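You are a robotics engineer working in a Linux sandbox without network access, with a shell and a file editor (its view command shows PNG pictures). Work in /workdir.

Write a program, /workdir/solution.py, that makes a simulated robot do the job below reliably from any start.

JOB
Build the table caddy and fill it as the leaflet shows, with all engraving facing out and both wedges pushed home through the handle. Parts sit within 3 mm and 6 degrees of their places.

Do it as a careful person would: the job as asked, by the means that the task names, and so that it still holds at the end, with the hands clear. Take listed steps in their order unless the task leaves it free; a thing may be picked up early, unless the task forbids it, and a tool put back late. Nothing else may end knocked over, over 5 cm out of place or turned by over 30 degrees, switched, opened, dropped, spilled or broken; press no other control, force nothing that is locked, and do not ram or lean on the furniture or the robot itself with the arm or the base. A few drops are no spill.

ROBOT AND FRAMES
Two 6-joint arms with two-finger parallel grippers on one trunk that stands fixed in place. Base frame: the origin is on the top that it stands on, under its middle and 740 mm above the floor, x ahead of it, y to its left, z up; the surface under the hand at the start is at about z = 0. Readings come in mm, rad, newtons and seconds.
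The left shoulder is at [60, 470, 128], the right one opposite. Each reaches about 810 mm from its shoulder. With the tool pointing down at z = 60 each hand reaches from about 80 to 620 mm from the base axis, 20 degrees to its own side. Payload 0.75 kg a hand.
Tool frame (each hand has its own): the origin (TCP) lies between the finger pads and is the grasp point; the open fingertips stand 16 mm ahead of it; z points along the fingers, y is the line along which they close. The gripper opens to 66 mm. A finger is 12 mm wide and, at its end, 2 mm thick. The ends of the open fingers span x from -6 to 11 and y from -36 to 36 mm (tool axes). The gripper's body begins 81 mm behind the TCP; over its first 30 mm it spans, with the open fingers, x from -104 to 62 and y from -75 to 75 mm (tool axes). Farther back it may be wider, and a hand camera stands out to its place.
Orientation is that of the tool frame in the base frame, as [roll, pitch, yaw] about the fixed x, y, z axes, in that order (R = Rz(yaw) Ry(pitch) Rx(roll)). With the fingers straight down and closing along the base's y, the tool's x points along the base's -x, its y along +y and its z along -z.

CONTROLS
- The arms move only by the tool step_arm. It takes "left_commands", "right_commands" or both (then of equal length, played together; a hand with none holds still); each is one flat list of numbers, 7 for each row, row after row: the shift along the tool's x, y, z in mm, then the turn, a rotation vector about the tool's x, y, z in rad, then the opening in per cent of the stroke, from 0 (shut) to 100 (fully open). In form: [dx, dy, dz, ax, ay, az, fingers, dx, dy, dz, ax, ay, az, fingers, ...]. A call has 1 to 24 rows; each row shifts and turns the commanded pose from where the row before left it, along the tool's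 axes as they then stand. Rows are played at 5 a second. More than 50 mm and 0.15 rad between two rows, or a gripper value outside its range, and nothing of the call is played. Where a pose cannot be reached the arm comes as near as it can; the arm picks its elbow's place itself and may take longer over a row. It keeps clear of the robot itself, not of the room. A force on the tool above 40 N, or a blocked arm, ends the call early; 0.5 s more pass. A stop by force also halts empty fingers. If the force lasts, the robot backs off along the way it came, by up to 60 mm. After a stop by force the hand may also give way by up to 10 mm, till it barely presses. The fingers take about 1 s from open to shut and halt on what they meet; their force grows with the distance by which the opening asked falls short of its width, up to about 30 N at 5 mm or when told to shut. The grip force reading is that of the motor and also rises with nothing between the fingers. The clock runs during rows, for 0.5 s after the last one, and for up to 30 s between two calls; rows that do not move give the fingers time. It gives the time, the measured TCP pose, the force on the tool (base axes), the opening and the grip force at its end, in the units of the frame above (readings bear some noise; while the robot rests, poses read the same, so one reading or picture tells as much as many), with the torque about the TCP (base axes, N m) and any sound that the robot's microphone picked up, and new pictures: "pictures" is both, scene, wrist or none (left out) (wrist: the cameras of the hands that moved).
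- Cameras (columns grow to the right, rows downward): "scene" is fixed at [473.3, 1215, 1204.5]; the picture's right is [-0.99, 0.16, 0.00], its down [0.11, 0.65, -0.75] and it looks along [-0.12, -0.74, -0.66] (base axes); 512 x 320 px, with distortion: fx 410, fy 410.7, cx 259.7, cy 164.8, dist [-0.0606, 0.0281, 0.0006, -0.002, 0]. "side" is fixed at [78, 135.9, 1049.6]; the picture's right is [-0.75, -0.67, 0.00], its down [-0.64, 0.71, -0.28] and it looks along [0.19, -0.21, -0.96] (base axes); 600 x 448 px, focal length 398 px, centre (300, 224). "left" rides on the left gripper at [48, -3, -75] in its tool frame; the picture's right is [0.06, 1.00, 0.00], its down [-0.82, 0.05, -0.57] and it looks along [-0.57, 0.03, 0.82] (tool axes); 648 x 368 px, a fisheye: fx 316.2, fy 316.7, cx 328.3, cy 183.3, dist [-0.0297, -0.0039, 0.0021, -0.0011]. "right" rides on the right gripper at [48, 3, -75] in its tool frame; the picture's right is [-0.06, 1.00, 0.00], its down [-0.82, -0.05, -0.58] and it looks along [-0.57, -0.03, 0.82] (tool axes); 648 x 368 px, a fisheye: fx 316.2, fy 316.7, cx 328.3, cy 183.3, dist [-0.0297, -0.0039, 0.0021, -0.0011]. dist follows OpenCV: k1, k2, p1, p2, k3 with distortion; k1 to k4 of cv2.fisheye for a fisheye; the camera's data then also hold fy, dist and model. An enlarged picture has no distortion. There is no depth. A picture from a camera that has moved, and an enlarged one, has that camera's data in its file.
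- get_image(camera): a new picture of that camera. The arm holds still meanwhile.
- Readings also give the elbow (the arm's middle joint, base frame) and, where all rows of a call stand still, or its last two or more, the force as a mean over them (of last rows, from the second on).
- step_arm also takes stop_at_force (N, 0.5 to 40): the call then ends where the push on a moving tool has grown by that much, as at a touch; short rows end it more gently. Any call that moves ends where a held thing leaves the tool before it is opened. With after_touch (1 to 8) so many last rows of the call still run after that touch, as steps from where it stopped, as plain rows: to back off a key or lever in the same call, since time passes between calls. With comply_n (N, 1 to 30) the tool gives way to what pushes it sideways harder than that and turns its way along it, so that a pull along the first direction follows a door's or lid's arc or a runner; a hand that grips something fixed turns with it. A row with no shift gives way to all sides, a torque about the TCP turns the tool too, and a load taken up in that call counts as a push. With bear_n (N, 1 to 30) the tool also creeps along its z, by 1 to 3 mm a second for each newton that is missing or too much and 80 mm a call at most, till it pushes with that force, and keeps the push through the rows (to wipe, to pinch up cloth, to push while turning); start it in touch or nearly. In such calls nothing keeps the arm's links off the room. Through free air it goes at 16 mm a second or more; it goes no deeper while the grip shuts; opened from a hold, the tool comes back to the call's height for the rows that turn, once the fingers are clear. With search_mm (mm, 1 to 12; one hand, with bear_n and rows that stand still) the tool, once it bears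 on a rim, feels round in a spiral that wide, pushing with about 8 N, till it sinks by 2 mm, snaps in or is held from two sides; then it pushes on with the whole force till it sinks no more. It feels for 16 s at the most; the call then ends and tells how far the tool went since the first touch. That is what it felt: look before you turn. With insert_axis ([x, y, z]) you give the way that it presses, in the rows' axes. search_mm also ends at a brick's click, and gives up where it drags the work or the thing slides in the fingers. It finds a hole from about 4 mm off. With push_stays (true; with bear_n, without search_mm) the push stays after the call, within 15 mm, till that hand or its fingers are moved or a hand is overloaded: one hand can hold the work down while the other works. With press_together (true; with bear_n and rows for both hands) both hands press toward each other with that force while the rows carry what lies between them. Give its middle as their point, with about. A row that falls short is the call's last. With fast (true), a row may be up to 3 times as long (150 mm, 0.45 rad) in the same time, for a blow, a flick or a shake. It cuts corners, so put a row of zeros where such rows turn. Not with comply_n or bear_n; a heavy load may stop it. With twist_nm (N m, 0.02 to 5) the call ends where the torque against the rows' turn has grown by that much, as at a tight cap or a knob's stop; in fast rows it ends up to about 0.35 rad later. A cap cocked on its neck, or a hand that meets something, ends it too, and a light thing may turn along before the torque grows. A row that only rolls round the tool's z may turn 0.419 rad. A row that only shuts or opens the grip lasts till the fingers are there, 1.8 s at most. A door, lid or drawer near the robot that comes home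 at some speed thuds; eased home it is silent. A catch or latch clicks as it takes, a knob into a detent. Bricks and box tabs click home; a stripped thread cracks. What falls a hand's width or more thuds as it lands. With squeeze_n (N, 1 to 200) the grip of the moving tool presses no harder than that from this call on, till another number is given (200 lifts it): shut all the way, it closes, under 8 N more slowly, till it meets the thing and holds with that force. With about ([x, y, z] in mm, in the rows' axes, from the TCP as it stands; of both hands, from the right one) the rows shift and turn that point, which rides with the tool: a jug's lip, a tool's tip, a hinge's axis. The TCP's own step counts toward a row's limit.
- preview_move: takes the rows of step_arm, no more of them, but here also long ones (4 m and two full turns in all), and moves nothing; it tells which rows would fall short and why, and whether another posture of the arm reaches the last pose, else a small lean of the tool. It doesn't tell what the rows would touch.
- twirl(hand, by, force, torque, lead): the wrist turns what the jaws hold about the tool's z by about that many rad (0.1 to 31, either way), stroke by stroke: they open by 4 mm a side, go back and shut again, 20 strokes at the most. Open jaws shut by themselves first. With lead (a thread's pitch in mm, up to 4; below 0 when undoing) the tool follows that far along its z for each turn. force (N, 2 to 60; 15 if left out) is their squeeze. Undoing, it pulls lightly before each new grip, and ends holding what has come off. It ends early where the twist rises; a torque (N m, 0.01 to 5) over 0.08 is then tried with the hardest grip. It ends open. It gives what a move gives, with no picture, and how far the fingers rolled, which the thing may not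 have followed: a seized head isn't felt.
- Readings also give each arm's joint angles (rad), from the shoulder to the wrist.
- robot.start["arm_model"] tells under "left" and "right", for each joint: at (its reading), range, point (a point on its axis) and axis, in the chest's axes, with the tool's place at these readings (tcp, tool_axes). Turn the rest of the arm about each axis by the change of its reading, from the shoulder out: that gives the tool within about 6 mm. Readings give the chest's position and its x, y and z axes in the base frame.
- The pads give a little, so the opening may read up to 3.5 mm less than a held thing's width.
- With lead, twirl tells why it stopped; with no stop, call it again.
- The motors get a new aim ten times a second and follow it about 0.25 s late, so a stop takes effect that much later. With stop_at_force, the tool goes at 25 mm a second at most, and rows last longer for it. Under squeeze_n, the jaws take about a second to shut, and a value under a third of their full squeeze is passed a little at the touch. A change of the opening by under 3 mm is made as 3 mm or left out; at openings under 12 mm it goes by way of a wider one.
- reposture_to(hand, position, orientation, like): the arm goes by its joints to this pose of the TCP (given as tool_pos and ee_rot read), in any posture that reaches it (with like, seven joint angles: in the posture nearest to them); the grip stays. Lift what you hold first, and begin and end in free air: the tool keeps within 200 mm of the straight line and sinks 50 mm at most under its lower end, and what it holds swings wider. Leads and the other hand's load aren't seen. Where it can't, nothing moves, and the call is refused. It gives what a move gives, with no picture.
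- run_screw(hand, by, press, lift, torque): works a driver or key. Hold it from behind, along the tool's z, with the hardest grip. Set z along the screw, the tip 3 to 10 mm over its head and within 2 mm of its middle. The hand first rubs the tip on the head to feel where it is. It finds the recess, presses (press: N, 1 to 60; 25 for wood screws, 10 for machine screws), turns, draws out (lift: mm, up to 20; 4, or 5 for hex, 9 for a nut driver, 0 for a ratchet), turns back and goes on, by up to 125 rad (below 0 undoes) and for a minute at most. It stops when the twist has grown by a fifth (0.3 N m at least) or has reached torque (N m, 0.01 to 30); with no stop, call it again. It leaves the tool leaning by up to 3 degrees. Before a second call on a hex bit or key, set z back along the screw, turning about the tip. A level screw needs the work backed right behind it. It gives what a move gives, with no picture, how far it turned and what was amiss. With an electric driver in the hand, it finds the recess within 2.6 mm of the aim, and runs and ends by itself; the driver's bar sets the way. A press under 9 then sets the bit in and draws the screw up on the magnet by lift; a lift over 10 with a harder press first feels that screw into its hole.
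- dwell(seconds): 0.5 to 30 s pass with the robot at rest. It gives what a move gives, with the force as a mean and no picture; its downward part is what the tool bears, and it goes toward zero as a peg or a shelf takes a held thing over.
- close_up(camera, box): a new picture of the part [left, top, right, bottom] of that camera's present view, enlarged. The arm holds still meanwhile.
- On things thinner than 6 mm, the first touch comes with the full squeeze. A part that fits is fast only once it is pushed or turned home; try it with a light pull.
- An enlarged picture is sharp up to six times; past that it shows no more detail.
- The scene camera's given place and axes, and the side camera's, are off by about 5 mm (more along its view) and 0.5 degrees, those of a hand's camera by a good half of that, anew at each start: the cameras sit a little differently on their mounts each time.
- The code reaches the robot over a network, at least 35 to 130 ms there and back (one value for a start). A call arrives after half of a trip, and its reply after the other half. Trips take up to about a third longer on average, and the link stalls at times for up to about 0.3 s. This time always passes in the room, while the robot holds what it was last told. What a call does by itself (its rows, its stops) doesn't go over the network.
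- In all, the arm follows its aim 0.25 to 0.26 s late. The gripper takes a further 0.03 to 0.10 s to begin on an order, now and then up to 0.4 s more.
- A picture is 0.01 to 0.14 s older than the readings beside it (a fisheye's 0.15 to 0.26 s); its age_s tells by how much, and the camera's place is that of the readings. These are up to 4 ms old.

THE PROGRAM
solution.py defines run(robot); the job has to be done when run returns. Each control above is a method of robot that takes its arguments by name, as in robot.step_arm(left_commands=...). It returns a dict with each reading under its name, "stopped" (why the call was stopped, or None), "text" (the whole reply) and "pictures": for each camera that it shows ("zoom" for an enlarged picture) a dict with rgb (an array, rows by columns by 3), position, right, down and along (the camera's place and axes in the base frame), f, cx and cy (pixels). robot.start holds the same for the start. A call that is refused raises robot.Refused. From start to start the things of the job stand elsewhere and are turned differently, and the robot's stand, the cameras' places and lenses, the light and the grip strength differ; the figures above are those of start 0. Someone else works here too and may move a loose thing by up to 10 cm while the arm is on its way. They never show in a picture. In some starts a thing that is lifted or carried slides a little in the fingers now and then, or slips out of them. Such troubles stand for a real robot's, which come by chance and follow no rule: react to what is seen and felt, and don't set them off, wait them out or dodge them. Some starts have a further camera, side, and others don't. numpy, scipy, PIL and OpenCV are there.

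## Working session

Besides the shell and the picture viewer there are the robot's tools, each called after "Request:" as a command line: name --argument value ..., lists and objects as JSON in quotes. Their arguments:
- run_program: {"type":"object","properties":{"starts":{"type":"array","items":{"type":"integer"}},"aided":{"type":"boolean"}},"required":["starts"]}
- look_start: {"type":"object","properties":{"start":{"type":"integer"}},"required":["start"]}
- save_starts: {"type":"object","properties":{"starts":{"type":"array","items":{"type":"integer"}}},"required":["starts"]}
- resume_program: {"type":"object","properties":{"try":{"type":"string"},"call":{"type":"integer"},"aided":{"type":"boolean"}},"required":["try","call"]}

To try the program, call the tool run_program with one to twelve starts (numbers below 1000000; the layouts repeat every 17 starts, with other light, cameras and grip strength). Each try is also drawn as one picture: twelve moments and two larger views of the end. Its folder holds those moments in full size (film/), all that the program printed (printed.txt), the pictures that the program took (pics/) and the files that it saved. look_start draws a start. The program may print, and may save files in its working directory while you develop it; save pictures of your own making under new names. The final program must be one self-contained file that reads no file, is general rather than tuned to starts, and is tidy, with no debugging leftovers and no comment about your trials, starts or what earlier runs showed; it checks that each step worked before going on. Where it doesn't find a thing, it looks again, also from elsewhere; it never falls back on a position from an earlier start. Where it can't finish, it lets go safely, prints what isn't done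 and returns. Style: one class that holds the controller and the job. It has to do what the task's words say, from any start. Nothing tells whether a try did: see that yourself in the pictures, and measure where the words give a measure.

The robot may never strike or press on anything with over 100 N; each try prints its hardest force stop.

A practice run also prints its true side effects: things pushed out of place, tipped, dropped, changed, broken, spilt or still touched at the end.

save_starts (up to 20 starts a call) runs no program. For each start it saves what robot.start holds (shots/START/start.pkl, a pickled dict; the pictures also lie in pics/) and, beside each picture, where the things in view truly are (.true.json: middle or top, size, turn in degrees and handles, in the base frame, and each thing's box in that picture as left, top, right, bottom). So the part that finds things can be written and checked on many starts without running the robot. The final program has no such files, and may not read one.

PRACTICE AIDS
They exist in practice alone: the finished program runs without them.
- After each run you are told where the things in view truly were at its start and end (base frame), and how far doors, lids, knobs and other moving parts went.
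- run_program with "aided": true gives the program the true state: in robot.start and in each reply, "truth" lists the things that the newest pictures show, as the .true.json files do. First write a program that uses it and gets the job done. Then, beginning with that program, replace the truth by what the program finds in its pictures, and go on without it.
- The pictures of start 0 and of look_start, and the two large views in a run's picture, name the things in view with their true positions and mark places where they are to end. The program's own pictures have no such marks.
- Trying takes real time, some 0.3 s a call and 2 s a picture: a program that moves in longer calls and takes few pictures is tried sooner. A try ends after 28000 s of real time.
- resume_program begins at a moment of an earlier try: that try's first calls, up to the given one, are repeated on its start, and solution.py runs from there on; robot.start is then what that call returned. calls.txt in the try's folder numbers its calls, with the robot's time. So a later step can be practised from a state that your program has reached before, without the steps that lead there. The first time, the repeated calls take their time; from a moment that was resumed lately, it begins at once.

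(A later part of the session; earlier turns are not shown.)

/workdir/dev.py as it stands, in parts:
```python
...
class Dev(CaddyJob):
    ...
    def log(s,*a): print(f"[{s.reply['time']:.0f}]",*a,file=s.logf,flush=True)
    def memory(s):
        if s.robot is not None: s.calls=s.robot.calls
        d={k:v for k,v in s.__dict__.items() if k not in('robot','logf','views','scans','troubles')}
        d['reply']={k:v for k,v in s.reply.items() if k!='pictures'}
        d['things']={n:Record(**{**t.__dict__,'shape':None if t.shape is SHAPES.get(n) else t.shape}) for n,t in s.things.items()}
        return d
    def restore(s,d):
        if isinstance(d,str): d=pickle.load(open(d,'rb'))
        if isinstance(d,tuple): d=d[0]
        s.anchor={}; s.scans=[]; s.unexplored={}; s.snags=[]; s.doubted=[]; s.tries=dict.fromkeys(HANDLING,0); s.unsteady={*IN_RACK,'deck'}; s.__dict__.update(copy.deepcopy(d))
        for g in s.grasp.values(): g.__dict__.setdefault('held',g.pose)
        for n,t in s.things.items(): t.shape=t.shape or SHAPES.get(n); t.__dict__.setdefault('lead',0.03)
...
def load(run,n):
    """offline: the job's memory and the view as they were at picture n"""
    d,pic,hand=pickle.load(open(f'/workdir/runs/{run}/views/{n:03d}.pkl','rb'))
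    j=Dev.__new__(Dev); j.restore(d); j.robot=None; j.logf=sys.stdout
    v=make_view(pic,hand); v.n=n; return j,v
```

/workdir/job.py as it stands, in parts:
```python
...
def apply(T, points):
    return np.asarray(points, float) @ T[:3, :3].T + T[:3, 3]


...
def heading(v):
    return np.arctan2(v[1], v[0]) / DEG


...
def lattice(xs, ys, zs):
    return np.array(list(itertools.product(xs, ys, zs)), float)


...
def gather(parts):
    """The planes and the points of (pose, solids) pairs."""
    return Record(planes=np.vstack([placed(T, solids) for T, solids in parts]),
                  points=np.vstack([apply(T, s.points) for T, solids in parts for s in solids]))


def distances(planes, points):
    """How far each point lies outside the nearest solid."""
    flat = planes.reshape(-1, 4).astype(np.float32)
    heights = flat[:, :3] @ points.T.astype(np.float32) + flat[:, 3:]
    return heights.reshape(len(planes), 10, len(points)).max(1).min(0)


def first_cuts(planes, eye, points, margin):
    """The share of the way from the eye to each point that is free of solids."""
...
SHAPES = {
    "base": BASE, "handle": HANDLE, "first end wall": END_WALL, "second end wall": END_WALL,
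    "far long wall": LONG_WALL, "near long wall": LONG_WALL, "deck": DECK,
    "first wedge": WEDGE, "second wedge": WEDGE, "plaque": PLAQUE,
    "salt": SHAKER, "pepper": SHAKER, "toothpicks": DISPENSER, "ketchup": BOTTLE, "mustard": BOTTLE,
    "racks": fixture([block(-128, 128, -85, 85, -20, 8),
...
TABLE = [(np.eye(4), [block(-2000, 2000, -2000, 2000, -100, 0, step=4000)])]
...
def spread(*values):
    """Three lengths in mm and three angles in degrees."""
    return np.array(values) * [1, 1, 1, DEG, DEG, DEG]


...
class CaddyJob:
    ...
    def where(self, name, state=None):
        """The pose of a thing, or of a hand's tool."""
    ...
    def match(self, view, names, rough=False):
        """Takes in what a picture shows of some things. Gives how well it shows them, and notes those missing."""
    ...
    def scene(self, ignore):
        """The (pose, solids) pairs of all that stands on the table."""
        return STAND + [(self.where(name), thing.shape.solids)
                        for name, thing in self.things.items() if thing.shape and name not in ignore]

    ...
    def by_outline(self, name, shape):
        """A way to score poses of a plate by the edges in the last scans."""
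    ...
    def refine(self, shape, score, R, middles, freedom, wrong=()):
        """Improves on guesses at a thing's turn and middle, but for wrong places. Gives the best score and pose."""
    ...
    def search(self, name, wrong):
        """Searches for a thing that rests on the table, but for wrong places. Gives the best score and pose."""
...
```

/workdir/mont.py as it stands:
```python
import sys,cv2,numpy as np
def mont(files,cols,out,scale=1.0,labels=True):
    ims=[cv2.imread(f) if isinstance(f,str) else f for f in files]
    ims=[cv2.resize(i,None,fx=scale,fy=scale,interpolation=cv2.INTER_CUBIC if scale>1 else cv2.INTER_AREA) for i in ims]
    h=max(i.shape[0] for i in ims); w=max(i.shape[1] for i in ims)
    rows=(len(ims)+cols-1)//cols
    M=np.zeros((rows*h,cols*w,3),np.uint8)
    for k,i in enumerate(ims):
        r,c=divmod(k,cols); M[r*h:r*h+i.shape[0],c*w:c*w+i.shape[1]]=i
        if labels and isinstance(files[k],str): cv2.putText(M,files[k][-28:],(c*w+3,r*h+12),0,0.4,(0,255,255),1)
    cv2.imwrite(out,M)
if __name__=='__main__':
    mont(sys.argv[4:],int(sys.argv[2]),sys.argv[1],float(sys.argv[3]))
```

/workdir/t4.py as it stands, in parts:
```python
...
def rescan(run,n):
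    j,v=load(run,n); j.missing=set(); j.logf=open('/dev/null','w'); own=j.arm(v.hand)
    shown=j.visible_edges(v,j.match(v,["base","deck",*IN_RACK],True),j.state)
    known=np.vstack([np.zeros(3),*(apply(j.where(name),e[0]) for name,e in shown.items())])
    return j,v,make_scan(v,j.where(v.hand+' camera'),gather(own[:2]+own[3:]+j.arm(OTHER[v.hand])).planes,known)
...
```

```bash
cd /workdir && grep -l "fallen_" t*.py; for f in $(grep -l "fallen_" t*.py | tail -2); do echo "--- $f"; cat $f; done; grep -n "def outline_gains" -A32 src/c_pictures.py; grep -n "def rest_heights" -A14 src/*.py | cut -d- -f3-; ls runs/*/fallen_*.pkl | wc -l
```

```text
t20.py
t9.py
--- t20.py
# regression of the fallen search against later confirmed poses
from t4 import *
import glob
for f in sorted(glob.glob(f'runs/{sys.argv[1]}/log.txt')):
    run=f.split('/')[1]; L=open(f).read().split('\n'); last_scan=None; done=set()
    for k,l in enumerate(L):
        if m:=re.match(r'\[\d+\] scan (\d+)',l): last_scan=int(m[1])
        if m:=re.match(r'\[\d+\] FALLEN (.*?) (-?[\d.]+) \[(.*?)\]',l):
            name=m[1]
            if name in done or (SHAPES[name].flat!=(len(sys.argv)<3)): continue
            done.add(name); pos=None
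            for l2 in L[k:]:
                if c:=re.match(rf'\[\d+\] CHECK {name} \S+ True \[(.*?)\]',l2): pos=np.array(c[1].split(),float)
                if 'SEIZED' in l2 or 'NOTE' in l2 and 'aside' not in l2: break
            try: mem,name,last,wrong,ns=pickle.load(open(f'runs/{run}/fallen_{last_scan:03d}.pkl','rb'))
            except Exception as e: print(run,name,'no pickle'); continue
            S=[rescan(run,n) for n in ns[-8:]]; j=S[-1][0]; j.scans=[s[2] for s in S]
            sc,T=j.search_fallen(name,last,[]); p=apply(T,SHAPES[name].middle); old=np.array(m[3].split(),float)
            print(run,last_scan,name,'new',round(sc,2),p.round(),'err',None if pos is None else round(np.linalg.norm(p-pos)),'| old',m[2],None if pos is None else round(np.linalg.norm(old-pos)),flush=True)
--- t9.py
# t9.py RUN FALLEN_N [repeats] : offline fallen search on a run's scans
from t4 import *
run,n=sys.argv[1],int(sys.argv[2])
mem,name,last,wrong,ns=pickle.load(open(f'runs/{run}/fallen_{n:03d}.pkl','rb'))
S=[rescan(run,k) for k in ns[-8:]]; j=S[-1][0]; j.scans=[s[2] for s in S]
for k in range(int(sys.argv[3]) if len(sys.argv)>3 else 3):
    t=time.process_time(); sc,T=j.search_fallen(name,last,[]); print(name,round(sc,2),apply(T,SHAPES[name].middle).round(1),T[:3,2],T[:3,0],f'{time.process_time()-t:.1f}s')
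ims=[]
for jj,v,s in S[:6]:
    jj.put(name,T,np.zeros(6)); ims.append(jj.draw(v,[name]))
mont(ims,3 if len(ims)>4 else 2,'v/a.png',1)
169:def outline_gains(shape, R, middles, scan, maps, depths, limit):
170-    """For poses of a plate, how much more of its outline a scan shows than it belies: lengthwise and crosswise."""
171-    every = len(shape.points) // 50 + 1
172-    P, N = (shape.points[::every] - shape.middle).astype(np.float32), shape.normals[::every].astype(np.float32)
173-    axes = (R.transpose(0, 2, 1) @ scan.camera[:3, :3]).astype(np.float32)
174-    origins = apply(inv(scan.camera), middles).astype(np.float32)[:, None]
175-    eye = -origins @ axes.transpose(0, 2, 1)
176-    side = np.sign(eye[..., 2])
177-    points = P @ axes + origins + side[..., None] * axes[:, 2:] * shape.thick / 2
178-    pixels = project(scan, points)
179-    along = project(scan, points + np.cross(Z, N).astype(np.float32) @ axes) - pixels
180-    sectors = np.round(np.arctan2(along[..., 1], along[..., 0]) * 8 / np.pi + 4 * side).astype(int) % 16
181-    x, y = np.moveaxis(np.clip(pixels + 0.5, 0, scan.size - 1).astype(int), 2, 0)
182-    seen = in_frame(scan, pixels) & (depths[y // 8, x // 8] > np.linalg.norm(points, axis=2) - 10)
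183-    weights = seen * np.minimum(3 * np.abs(unit(eye)[..., 2]), 1) * np.where(((eye - P) * N).sum(2) > 0, 1, 0.5)
184-    shares = np.square(N[:, :2]) / np.square(N[:, :2]).sum(0)
185-    return (weights * (0.7 - np.minimum(maps[sectors, y, x].astype(np.float32) / limit, 1))) @ shares
186-
187-
src/a_geometry.py:166:def rest_heights(planes, points):
    """How far each of some clouds of points has to be raised to rest on the solids or on the table."""
    eye = np.r_[np.median(points[:, 0, :2], axis=0), 1e5]
    steps = np.arange(-250, 251, 5.0)
    heights = np.array([1 - first_cuts(planes, eye, lattice([eye[0] + step], eye[1] + steps, [0]), 0)
                        for step in steps]) * eye[2]
    index = np.clip((points[..., :2] - eye[:2] + 252.5) // 5, 0, 100).astype(int)
    return (heights[index[..., 0], index[..., 1]] - points[..., 2]).max(1)


# ---------------------------------------------------------------- the arms

HANDS = ("left", "right")
OTHER = {"left": "right", "right": "left"}
SHOULDER = {"left": np.array([60.0, 470, 128]), "right": np.array([60.0, -470, 128])}
474
```

```bash
cd /workdir && cat t4.py | head -30; cat > t29.py <<'E'
# cache of first fallen searches with the true place
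from t4 import *
import glob
KEY={'end wall':'end wall','long wall':'engraved','handle':'handle','deck':'deck','wedge':'wedge','plaque':'plaque'}
os.makedirs('bench',exist_ok=True)
for f in sorted(glob.glob('runs/0[4-6][0-9]_*/log.txt')):
    run=f.split('/')[1]; L=open(f).read().split('\n'); last_scan=None; armed=None
    for k,l in enumerate(L):
        if m:=re.match(r'\[\d+\] scan (\d+)',l): last_scan=int(m[1])
        if m:=re.search(r'NOTE DROP (.*?) [\d.]+ ',l): armed=m[1]; truths=[]
        if armed and (m:=re.search(r'truth (.*?) \[(.*?)\] (\S+) (\S+)',l)): truths.append((*map(float,m[2].split(',')),float(m[3]),float(m[4])))
        if armed and (m:=re.match(r'\[\d+\] FALLEN (.*?) (-?[\d.]+) \[(.*?)\]',l)):
            name,armed=m[1],None
            out=f'bench/{run}_{last_scan}.pkl'
            if not SHAPES[name].flat or not truths or os.path.exists(out): continue
            try:
                mem,name,last,wrong,ns=pickle.load(open(f'runs/{run}/fallen_{last_scan:03d}.pkl','rb'))
                S=[rescan(run,n) for n in ns[-8:]]
            except Exception as e: print(run,name,'no pickle',e); continue
            j=S[-1][0]; T=np.array(sorted(set(truths)))
            known=[apply(j.where(n),SHAPES[n].middle) for n in j.things if n!=name and n in IN_RACK]
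            T=[t for t in T if min(np.linalg.norm(t[:3]-p) for p in known)>14]
            if not T: print(run,name,'no truth'); continue
            pickle.dump((j.memory(),[s[2] for s in S],name,last,T[-1]),open(out,'wb')); print(out,name,T[-1],len(T),flush=True)
E
timeout 570 python3 t29.py > v/t29.txt; wc -l v/t29.txt; grep -c bench v/t29.txt; du -sh bench; grep -v "bench.* 1$" v/t29.txt | head -20
```

```text
from dev import *
from mont import mont
import re,resource
def rescan(run,n):
    j,v=load(run,n); j.missing=set(); j.logf=open('/dev/null','w'); own=j.arm(v.hand)
    shown=j.visible_edges(v,j.match(v,["base","deck",*IN_RACK],True),j.state)
    known=np.vstack([np.zeros(3),*(apply(j.where(name),e[0]) for name,e in shown.items())])
    return j,v,make_scan(v,j.where(v.hand+' camera'),gather(own[:2]+own[3:]+j.arm(OTHER[v.hand])).planes,known)
if __name__=='__main__':
    run='040_start3'; ns=[int(m[1]) for l in open(f'runs/{run}/log.txt') if (m:=re.match(r'\[\d+\] scan (\d+)',l)) and int(m[1])>50]
    print(ns)
    S=[rescan(run,n) for n in (53,54,55)]
    j=S[-1][0]; j.scans=[s[2] for s in S]; name='first end wall'
    for k in range(4):
        last=shift(331,31,50)@turn('z',-90+10*k)@UPRIGHT
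        t=time.process_time(); sc,T=j.search_fallen(name,last,[]); print(round(sc,2),apply(T,SHAPES[name].middle).round(1),T[:3,2],T[:3,0],f'{time.process_time()-t:.1f}s')
    ims=[]
    for jj,v,s in S:
        jj.put(name,T,np.zeros(6)); im=jj.draw(v,[name]); ims+=[im,np.repeat((np.isfinite(s.sectors)*255).astype(np.uint8)[...,None],3,2)]
    mont(ims,2,'v/a.png',1); print(resource.getrusage(0).ru_maxrss/1e3)
119 v/t29.txt
119
1.8G	bench
bench/044_start43_252.pkl first wedge [325. 147.   8.  44. 167.] 2
bench/065_start136_194.pkl near long wall [ 366.  157.   29. -112.  154.] 2
```

```bash
cd /workdir && cat > t30.py <<'E'
from dev import *
import glob
def rest_map(planes,centre):
    eye=np.r_[centre[:2],1e5]; steps=np.arange(-250,251,5.0)
    heights=np.array([1-first_cuts(planes,eye,lattice([eye[0]+step],eye[1]+steps,[0]),0) for step in steps])*eye[2]
    heights=heights.astype(np.float32)
    def rest(points):
        index=np.clip((points[...,:2]-(eye[:2]-252.5).astype(np.float32))*0.2,0,100).astype(int)
        return (heights[index[...,0],index[...,1]]-points[...,2]).max(1)
    return rest
class V(Dev):
    def search_fallen(self, name, last, wrong):
        shape, count, noise, uniform = SHAPES[name], self.P['count'], self.random.standard_t, self.random.uniform
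        score, headings = self.by_outline(name, shape), heading(last[:3, 0]) + 20 * noise(1.5, count)
        tilts = np.clip(uniform(-40, 220, count), 0, 180)
        angles = np.c_[headings, tilts + 3 * noise(3, count), 3 * noise(1, count)]
        R, origin = Rotation.from_euler("ZXZ", angles, True).as_matrix(), apply(last, shape.middle) * [1, 1, 0]
        nc=int(count*self.P['caught']); ns=int(count*self.P['settled'])
        moves, caught = np.clip(45 * noise(4, (count, 3)), -240, 240), slice(nc)
        R[caught] = last[:3, :3] @ Rotation.from_rotvec(noise(2, (nc, 3)) * [0.05, 0.04, 0.12]).as_matrix()
        moves[caught] = moves[caught] * [0.4, 0.25, 0.25] @ last[:3, :3].T
        middles, planes = origin + moves * [1, 1, 0], gather(TABLE + self.scene([name])).planes
        probes = np.vstack([shape.points[::4], shape.covered]) - shape.middle
        rest=rest_map(planes,origin); few=probes[::len(probes)//40+1].astype(np.float32)
        def height(R,m,p=probes): return shape.thick/2*np.abs(R[:,2,2])+rest(p@R.transpose(0,2,1).astype(np.float32)+m[:,None].astype(np.float32))
        if ns:
            s=slice(count-ns,count); m=middles[s]; r=R[s]; h=height(r,m,few)
            for step in self.P['steps']:
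                r2=Rotation.from_rotvec(self.random.normal(size=(ns,3))*[step,step,0]).as_matrix()@r
                h2=height(r2,m,few); b=h2<h; r[b]=r2[b]; h[b]=h2[b]
        middles[:, 2] = height(R,middles)
        middles[caught, 2] -= np.maximum(uniform(-60, 60, nc), 0)
        def plausible(R, middles, step):
            scores = score(R, middles, step)
            scores += 0.2 - np.linalg.norm(middles - origin, axis=1) / 1500
            ranks = np.argsort(-scores)
            scores[ranks[500:]] = -1
            for k in ranks[:500]:
                depth = -distances(planes, middles[k] + probes[::2] @ R[k].T).min()
                scores[k] -= max(depth - 3 - step / 2, 0) / 6
            return scores
        best, T = self.refine(shape, plausible, R, middles, spread(1, 1, 0.7, 1.2, 0.6, 0.6), wrong)
        return best, T
exec(open('t30v.py').read())
if __name__=='__main__':
    tag=sys.argv[1]; res={}
    for f in sorted(glob.glob('bench/*.pkl')):
        mem,scans,name,last,t=pickle.load(open(f,'rb'))
        cls,P=VARS[tag.split('#')[0]]
        j=cls.__new__(cls); j.restore(mem); j.scans=scans; j.P=P; j.random=np.random.default_rng(len(tag))
        c=time.process_time(); sc,T=j.search_fallen(name,last,[]); p=apply(T,SHAPES[name].middle)
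        tilt=np.degrees(np.arccos(abs(T[2,2]))); e=np.linalg.norm(p-t[:3]); de=abs(tilt-min(t[4],180-t[4]))
        res[f]=(name,sc,e,de,t[4],time.process_time()-c)
    pickle.dump(res,open(f'v/bench_{tag}.pkl','wb'))
    a=np.array([r[1:] for r in res.values()]); ok=(a[:,1]<11)&(a[:,2]<8)
    print(tag,'ok',ok.sum(),'of',len(a),'time',a[:,4].mean().round(1),[(f[6:-4],r[0][:10],round(r[1],2),round(r[2]),int(r[4])) for (f,r),o in zip(res.items(),ok) if not o])
E
cat > t30v.py <<'E'
VARS={'old':(Dev,None),'s1':(V,dict(count=21000,caught=1/3,settled=1/2,steps=np.geomspace(0.4,0.04,14)))}
E
export OMP_NUM_THREADS=1 OPENBLAS_NUM_THREADS=1; (timeout 570 python3 t30.py old > v/o1.txt 2>&1 &  timeout 570 python3 t30.py s1 > v/o2.txt 2>&1; wait); cat v/o1.txt v/o2.txt | sed 's/np.float64//g; s/_start/_/g'
```

```text
old ok 105 of 119 time 2.5 [('042_45_137', 'near long ', (0.34), 69, 133), ('042_49_105', 'second end', (0.38), 155, 87), ('047_74_277', 'first wedg', (0.43), 94, 90), ('047_79_285', 'second wed', (0.21), 119, 153), ('055_87_41', 'handle', (0.01), 145, 152), ('055_89_193', 'near long ', (0.39), 73, 90), ('055_90_150', 'near long ', (0.24), 11, 149), ('055_90_215', 'far long w', (0.13), 222, 14), ('055_92_228', 'far long w', (0.72), 13, 4), ('055_94_41', 'handle', (0.06), 197, 152), ('065_134_139', 'near long ', (0.43), 8, 90), ('065_134_177', 'far long w', (0.14), 72, 27), ('065_136_194', 'near long ', (0.19), 106, 154), ('065_136_43', 'handle', (0.01), 229, 23)]
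s1 ok 107 of 119 time 2.7 [('042_45_137', 'near long ', (0.33), 69, 133), ('042_49_105', 'second end', (0.39), 156, 87), ('044_43_252', 'first wedg', (0.45), 4, 167), ('047_74_277', 'first wedg', (0.34), 121, 90), ('047_76_211', 'far long w', (0.14), 52, 90), ('047_79_285', 'second wed', (0.21), 118, 153), ('047_79_80', 'first end ', (0.24), 204, 11), ('055_89_193', 'near long ', (0.4), 73, 90), ('055_90_215', 'far long w', (0.26), 166, 14), ('055_92_228', 'far long w', (0.74), 13, 4), ('065_134_139', 'near long ', (0.44), 8, 90), ('065_135_210', 'far long w', (0.18), 121, 154)]
```

```bash
cd /workdir && df -h . | tail -1 && wc -l src/*.py && cat src/d_estimate.py
```

```text
/dev/vda        252G   57G   25G  70% /
   247 src/a_geometry.py
   301 src/b2_models.py
   114 src/b_shapes.py
   187 src/c_pictures.py
   268 src/d_estimate.py
   280 src/e_motion.py
   391 src/f_handling.py
   285 src/g_finding.py
   221 src/h_job.py
     3 src/z_run.py
  2297 total
class CaddyJob:
    """The controller of both arms, and the job that it does."""

    def __init__(self, robot):
        self.robot, self.troubles = robot, (RuntimeError, ValueError, robot.Refused)
        self.random = np.random.default_rng(0)
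        self.things, self.slots = {}, {}
        self.state, self.cov = np.zeros(0), np.zeros((0, 0))
        self.read, self.anchor, self.joints, self.loads, self.mount, self.lens = {}, {}, {}, {}, {}, {}
        self.opening, self.grasp, self.source, self.snags = {hand: STROKE for hand in HANDS}, {}, None, []
        self.trim = {hand: np.zeros(6) for hand in HANDS}
        self.adrift, self.missing, self.scans, self.unexplored = set(), set(), [], dict(UNEXPLORED)
        self.tries, self.unsteady, self.doubted = dict.fromkeys(HANDLING, 0), {*IN_RACK, "deck"}, []
        for hand in HANDS:
            self.reserve(hand, [2.2 * DEG] * 6 + [0, 0.6 * DEG, 0.8 * DEG, 4 * DEG, 4 * DEG, 0])
            self.state[self.slots[hand]][6:] = np.array([0, 1, 0.6, 6, 6, 0]) * DEG
            self.reserve(hand + " play", PLAY)
        self.take(robot.start)
        self.aim = dict(self.read)
        for hand in HANDS:
            self.mount[hand] = inv(self.read[hand]) @ camera_pose(robot.start["pictures"][hand])
            self.lens[hand] = make_lens(robot.start["pictures"][hand])
            self.put(hand + " camera", self.mount[hand], spread(3, 3, 3, 0.3, 0.3, 0.3), hand)

    # ------------------------------------------------------------ the estimate

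    def reserve(self, name, doubt):
        """Gives a name its own part of the state, or starts that part afresh."""
        if name not in self.slots:
            self.slots[name] = slice(len(self.state), len(self.state) + len(doubt))
            self.state, self.cov = np.pad(self.state, (0, len(doubt))), np.pad(self.cov, (0, len(doubt)))
        part = self.slots[name]
        self.state[part] = self.cov[part] = self.cov[:, part] = 0
        self.cov[part, part] = np.diag(np.square(doubt))

    def put(self, name, T, doubt, parent=None):
        """Takes a thing to be at T in its parent's frame, give or take the doubt."""
        self.things[name] = Record(pose=T, parent=parent, shape=SHAPES.get(name), lead=0.03)
        self.reserve(name, doubt)

    def relative(self, name, frame):
        return inv(self.where(frame)) @ self.where(name)

    def loosen(self, name, doubt, frame=None):
        """Adds to the doubt about a thing. The doubt is given in some frame, or else in its own."""
        root = np.diag(doubt) if frame is None else adjoint(inv(self.where(name)) @ frame) * doubt
        self.cov[self.slots[name], self.slots[name]] += root @ root.T

    def unsettle(self, name, share=1.0):
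        """Allows for a thing having slid without notice: in the fingers, in its slot, or on the table."""
        parent = self.things[name].parent
        if parent in HANDS:
            self.loosen(name, share * spread(4, 0.2, 5, 1.5, 4, 0.6), self.where(parent) @ shift(z=TIP - 8))
        elif parent and SHAPES[name].flat and name != "deck":
            self.loosen(name, share * spread(1, 2, 0.5, 2, 0.3, 1))
        else:
            doubt = spread(0.7, 0.7, 2, 1, 1, 0.3) if parent else spread(5, 5, 0, 0, 0, 2)
            self.loosen(name, share * doubt, shift(*self.where(name)[:3, 3]))

    def take(self, reply):
        """Notes a reply's readings."""
        self.reply = reply
        for hand in HANDS:
            R = Rotation.from_euler("xyz", reply[hand + "_ee_rot"]).as_matrix()
            self.note(hand, pose(R, reply[hand + "_tool_pos"]))

    def note(self, hand, T, least=40.0):
        """Notes a tool's reading. What the calibration leaves unexplained fades as the arm moves."""
        moved = span(self.anchor.setdefault(hand, T), T)
        if moved > least:
            keep, part, self.anchor[hand] = min(np.exp(-moved / 200), 0.97), self.slots[hand + " play"], T
            self.state[part] *= keep
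            self.cov[part] *= keep
            self.cov[:, part] *= keep
            self.loosen(hand + " play", PLAY * np.sqrt(1 - keep ** 2))
        self.read[hand], self.joints[hand] = T, arm_joints(hand, T)
        frames = arm_frames(hand, self.joints[hand])
        self.loads[hand] = joint_loads(frames, joint_twists(frames))

    def true_joints(self, hand, state=None):
        errors = (self.state if state is None else state)[self.slots[hand]]
        return self.joints[hand] + errors[:6] + errors[6:] * self.loads[hand]

    def where(self, name, state=None):
        """The pose of a thing, or of a hand's tool."""
        state = self.state if state is None else state
        if name in HANDS:
            return arm_frames(name, self.true_joints(name, state))[-1] @ screw(state[self.slots[name + " play"]])
        thing = self.things[name]
        T = thing.pose @ screw(state[self.slots[name]])
        return self.where(thing.parent, state) @ T if thing.parent else T

    def sway(self, name, state):
        """How a thing's twist about the base's origin depends on the state."""
        if name in HANDS:
            slope, own = np.zeros((6, len(state))), name + " play"
            twists = joint_twists(arm_frames(name, self.true_joints(name, state)))
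            slope[:, self.slots[name]] = np.hstack([twists, twists * self.loads[name]])
        else:
            parent, own = self.things[name].parent, name
            slope = self.sway(parent, state) if parent else np.zeros((6, len(state)))
        slope[:, self.slots[own]] = adjoint(self.where(name, state))
        return slope

    def arm(self, hand, state=None):
        """The (pose, solids) pairs of an arm, the fingers first."""
        return (gripper(self.where(hand, state), self.reply[hand + "_opening"])
                + links(hand, self.true_joints(hand, state)))

    def visible_edges(self, view, names, state):
        """For each thing, the edges that nothing hides, in the thing's own frame."""
        camera = self.where(view.hand + " camera", state)
        eye, shown = camera[:3, 3], {}
        poses = {name: self.where(name, state) for name, thing in self.things.items() if thing.shape}
        shapes = {name: self.things[name].shape for name in poses}
        arms = [placed(*part) for part in self.arm(view.hand, state)[:2] + self.arm(OTHER[view.hand], state)]
        for name in names:
            shape, T = shapes[name], poses[name]
            edges = (plate_edges if shape.flat else round_edges)(shape, apply(inv(T), eye))
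            points = apply(T, edges[0])
            local = apply(inv(camera), points)
            keep = np.flatnonzero((local[:, 2] > 20) & (points[:, 2] > -20) & in_frame(view, project(view, local)))
            solids = arms + [placed(poses[n], s.solids) for n, s in shapes.items() if n != name and not s.flat]
            if len(keep):
                keep = keep[~blocked(np.vstack(solids), eye, points[keep], 1.0)]
            if len(keep) and "racks" in poses:
                beyond = points[keep] + 3 * (points[keep] - eye)
                backed = blocked(placed(poses["racks"], shapes["racks"].solids), eye, beyond, 1.0)
                keep = keep[~backed | (edges[3][keep] != FACE_ON_GROUND)]
            for other, plate_shape in shapes.items():
                if other != name and plate_shape.flat and len(keep):
                    sight = plate_shape, apply(inv(poses[other]), eye), apply(inv(poses[other]), points[keep])
                    before, behind = plate_cuts(*sight, 0.5)
                    lost = before | behind & (edges[3][keep] == FACE_ON_GROUND)
                    if name == "pepper" and other in ("deck", *WEDGES):  # It is as dark as their holes and rims.
                        lost |= plate_cuts(*sight, 25)[1] & ~plate_cuts(*sight, -2)[1]
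                    keep = keep[~lost]
            if len(keep) >= 8:
                shown[name] = [column[keep] for column in edges]
        return shown

    def relate(self, view, shown, state):
        """The edges in the camera's frame, and how the things' twists there depend on the state."""
        camera = view.hand + " camera"
        back, own = inv(self.where(camera, state)), self.sway(camera, state)
        points, tangents, outward, slopes = [], [], [], []
        for name, (P, T, N, _) in shown.items():
            D = back @ self.where(name, state)
            points.append(apply(D, P))
            tangents.append(T @ D[:3, :3].T)
            outward.append(N @ D[:3, :3].T)
            slopes.append(adjoint(back) @ (self.sway(name, state) - own))
        owner = np.repeat(np.arange(len(shown)), [len(P) for P in points])
        kinds = np.concatenate([edges[3] for edges in shown.values()])
        return np.vstack(points), np.vstack(tangents), np.vstack(outward), kinds, owner, np.vstack(slopes)

    def rough_fit(self, view, names):
        """The likely state whose outlines lie nearest to the picture's edges, found by sampling."""
        shown = self.visible_edges(view, names, self.state)
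        if not shown:
            return self.state
        points, tangents, outward, kinds, owner, slopes = self.relate(view, shown, self.state)
        usable = [np.flatnonzero((owner == k) & np.isin(kinds, (FACE_ON_RIM, FACE_ON_GROUND, BODY)))
                  for k in range(len(shown))]
        tints = [TINTS.get(name) if len(index) > 12 else None for name, index in zip(shown, usable)]
        usable = [index if len(index) > 12 else np.flatnonzero((owner == k) & (kinds != RIM_ON_GROUND))
                  for k, index in enumerate(usable)]
        total = sum(map(len, usable))
        if total < 8:
            return self.state
        pick = np.concatenate([index[::min(total // 120, len(index) // 25) + 1] for index in usable])
        view.edges.update({tint: edge_distances(edge_sectors(view, tint)) for tint in set(tints) - set(view.edges)})
        maps = np.vstack(list(view.edges.values()))
        points, owner = points[pick], owner[pick]
        normals = edge_lines(view, points, tangents[pick], outward[pick])[1]
        sectors = np.round(np.arctan2(normals[:, 1], normals[:, 0]) * 8 / np.pi).astype(int) % 16
        sectors += 16 * np.array([list(view.edges).index(tint) for tint in tints])[owner]
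        values, vectors = np.linalg.eigh(slopes @ self.cov @ slopes.T)
        basis = self.cov @ slopes.T @ vectors / np.sqrt(np.maximum(values, 1e-12))
        twists = (slopes @ basis).reshape(len(shown), 6, -1)[owner]
        moves = (twists[:, :3] + np.cross(twists[:, 3:], points[:, :, None], axis=1)).astype(np.float32)
        draws = self.random.normal(size=(3000, basis.shape[1])) * np.linspace(0, 1.4, 3000)[:, None] ** 0.5
        for limit in np.array([14, 10, 7, 5, 3]) * max(1, view.focal[0] / 450):
            moved = points.astype(np.float32) + np.moveaxis(moves @ draws.T.astype(np.float32), 2, 0)
            index = np.clip(project(view, moved) + 0.5, 0, view.size - 1).astype(int)
            cost = np.minimum(maps[sectors, index[..., 1], index[..., 0]].astype(float) / limit, 1).mean(1)
            elite = draws[np.argsort(cost + 0.002 * np.square(draws).sum(1))[:20]]
            parents = elite[self.random.integers(0, [[6], [20], [20]], (3, 800))]
            draws = np.vstack([elite, parents[0] + 0.6 * (parents[1] - parents[2])
                               + 0.01 * limit * self.random.normal(size=parents[0].shape)])
        return self.state + basis @ elite[0]

    def fit(self, view, names, rough=False):
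        """Fits outlines to a picture. Gives the new state and covariance, and the share of edges found."""
        state = self.rough_fit(view, names) if rough else self.state
        first, slack = 7 * max(1, view.focal[0] / 450), {}
        for step, reach in enumerate((first, first * 0.7, first * 0.5, 2.5, 2.5)):
            if step % 2 == 0:
                shown = self.visible_edges(view, names, state)
                if not shown:
                    return Record(state=self.state, cov=self.cov, found=0, share={}, count={})
            points, tangents, outward, kinds, owner, slopes = self.relate(view, shown, state)
            extra = np.array([slack.get(name, np.zeros(6)) for name in shown])
            points = points + extra[owner, :3] + np.cross(extra[owner, 3:], points)
            pixels, normals, gradients = edge_lines(view, points, tangents, outward)
            offsets, clarity = seek_edges(view, pixels, normals, kinds, reach)
            rows = np.zeros((len(points), len(slopes)))
            rows[np.arange(len(points))[:, None], 6 * owner[:, None] + np.arange(6)] = np.c_[
                gradients, np.cross(points, gradients)]
            scale = np.linalg.norm(gradients, axis=1)
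            trust = clarity * TRUST[kinds] / (0.3 + 0.08 * scale ** 2)
            noise = block_diag(*(sight_noise(points[owner == k].mean(0)) for k in range(len(shown))))
            link = self.cov @ slopes.T
            prior, done, misses = slopes @ link + noise, slopes @ (state - self.state) + extra.ravel(), offsets
            for _ in range(4):
                weights = trust / (1 + (misses / (0.3 * reach + 0.1 * scale)) ** 2) ** 2
                information = rows.T @ (rows * weights[:, None])
                gain = np.linalg.inv(np.eye(len(slopes)) + information @ prior)
                pull = gain @ (rows.T @ (weights * offsets) + information @ done)
                misses = offsets - rows @ (prior @ pull - done)
            state, slack = self.state + link @ pull, dict(zip(shown, (noise @ pull).reshape(-1, 6)))
        cov = self.cov - link @ gain @ information @ link.T
        found = (clarity > 0.3) & (np.abs(misses) < 0.8 + np.where(kinds < BODY, 0.25, 0.55) * scale)
        return Record(state=state, cov=(cov + cov.T) / 2, found=found.sum(),
                      share={n: np.average(found[owner == k], weights=TRUST[kinds][owner == k])
                             for k, n in enumerate(shown)},
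                      count={n: len(edges[0]) for n, edges in shown.items()})

    def snap(self, hand, points=None):
        """A picture from a hand's camera: the whole of it, or enlarged around some points."""
        if points is None:
            picture = self.robot.get_image(camera=hand)["pictures"][hand]
        else:
            whole = self.lens[hand]
            pixels = np.clip(project(whole, apply(inv(self.where(hand + " camera")), points)), 0, whole.size)
            low, high = pixels.min(0), pixels.max(0)
            half = np.clip((high - low).max() / 2 + 10, 60, whole.size[1] / 2)
            middle = np.clip((low + high) / 2, half, whole.size - half)
            box = np.r_[middle - half, middle + half].tolist()
            picture = self.robot.close_up(camera=hand, box=box)["pictures"]["zoom"]
        self.note(hand, camera_pose(picture) @ inv(self.mount[hand]), 0.4)
        self.note(OTHER[hand], self.read[OTHER[hand]], 0.4)
        return make_view(picture, hand)

    def match(self, view, names, rough=False):
        """Takes in what a picture shows of some things. Gives how well it shows them, and notes those missing."""
        names = [name for name in dict.fromkeys(names) if name in self.things]
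        fit = self.fit(view, names, rough)
        for name in sorted(fit.share, key=lambda n: (self.things[n].parent not in (None, *HANDS), -fit.count[n])):
            if fit.share.get(name, 1) < 0.78 and fit.count[name] > 25:
                before = self.cov.copy()
                self.unsettle(name)
                again = self.fit(view, names, True)
                if again.share.get(name, 0) > max(fit.share[name] + 0.12, 0.6) and again.found > fit.found:
                    fit, rough = again, True
                else:
                    self.cov = before
        self.missing = {name for name, share in fit.share.items() if share < 0.45 and fit.count[name] > 60}
        while min(fit.share.values(), default=1) < 0.55:
            names.remove(min(fit.share, key=fit.share.get))
            fit = self.fit(view, names, rough)
        self.state, self.cov, self.missing = fit.state, fit.cov, self.missing - set(fit.share)
        return fit.share

    def outline(self, *names):
        """Points all round some things."""
        return np.vstack([apply(self.where(name), s.points) for name in names for s in SHAPES[name].solids])
```

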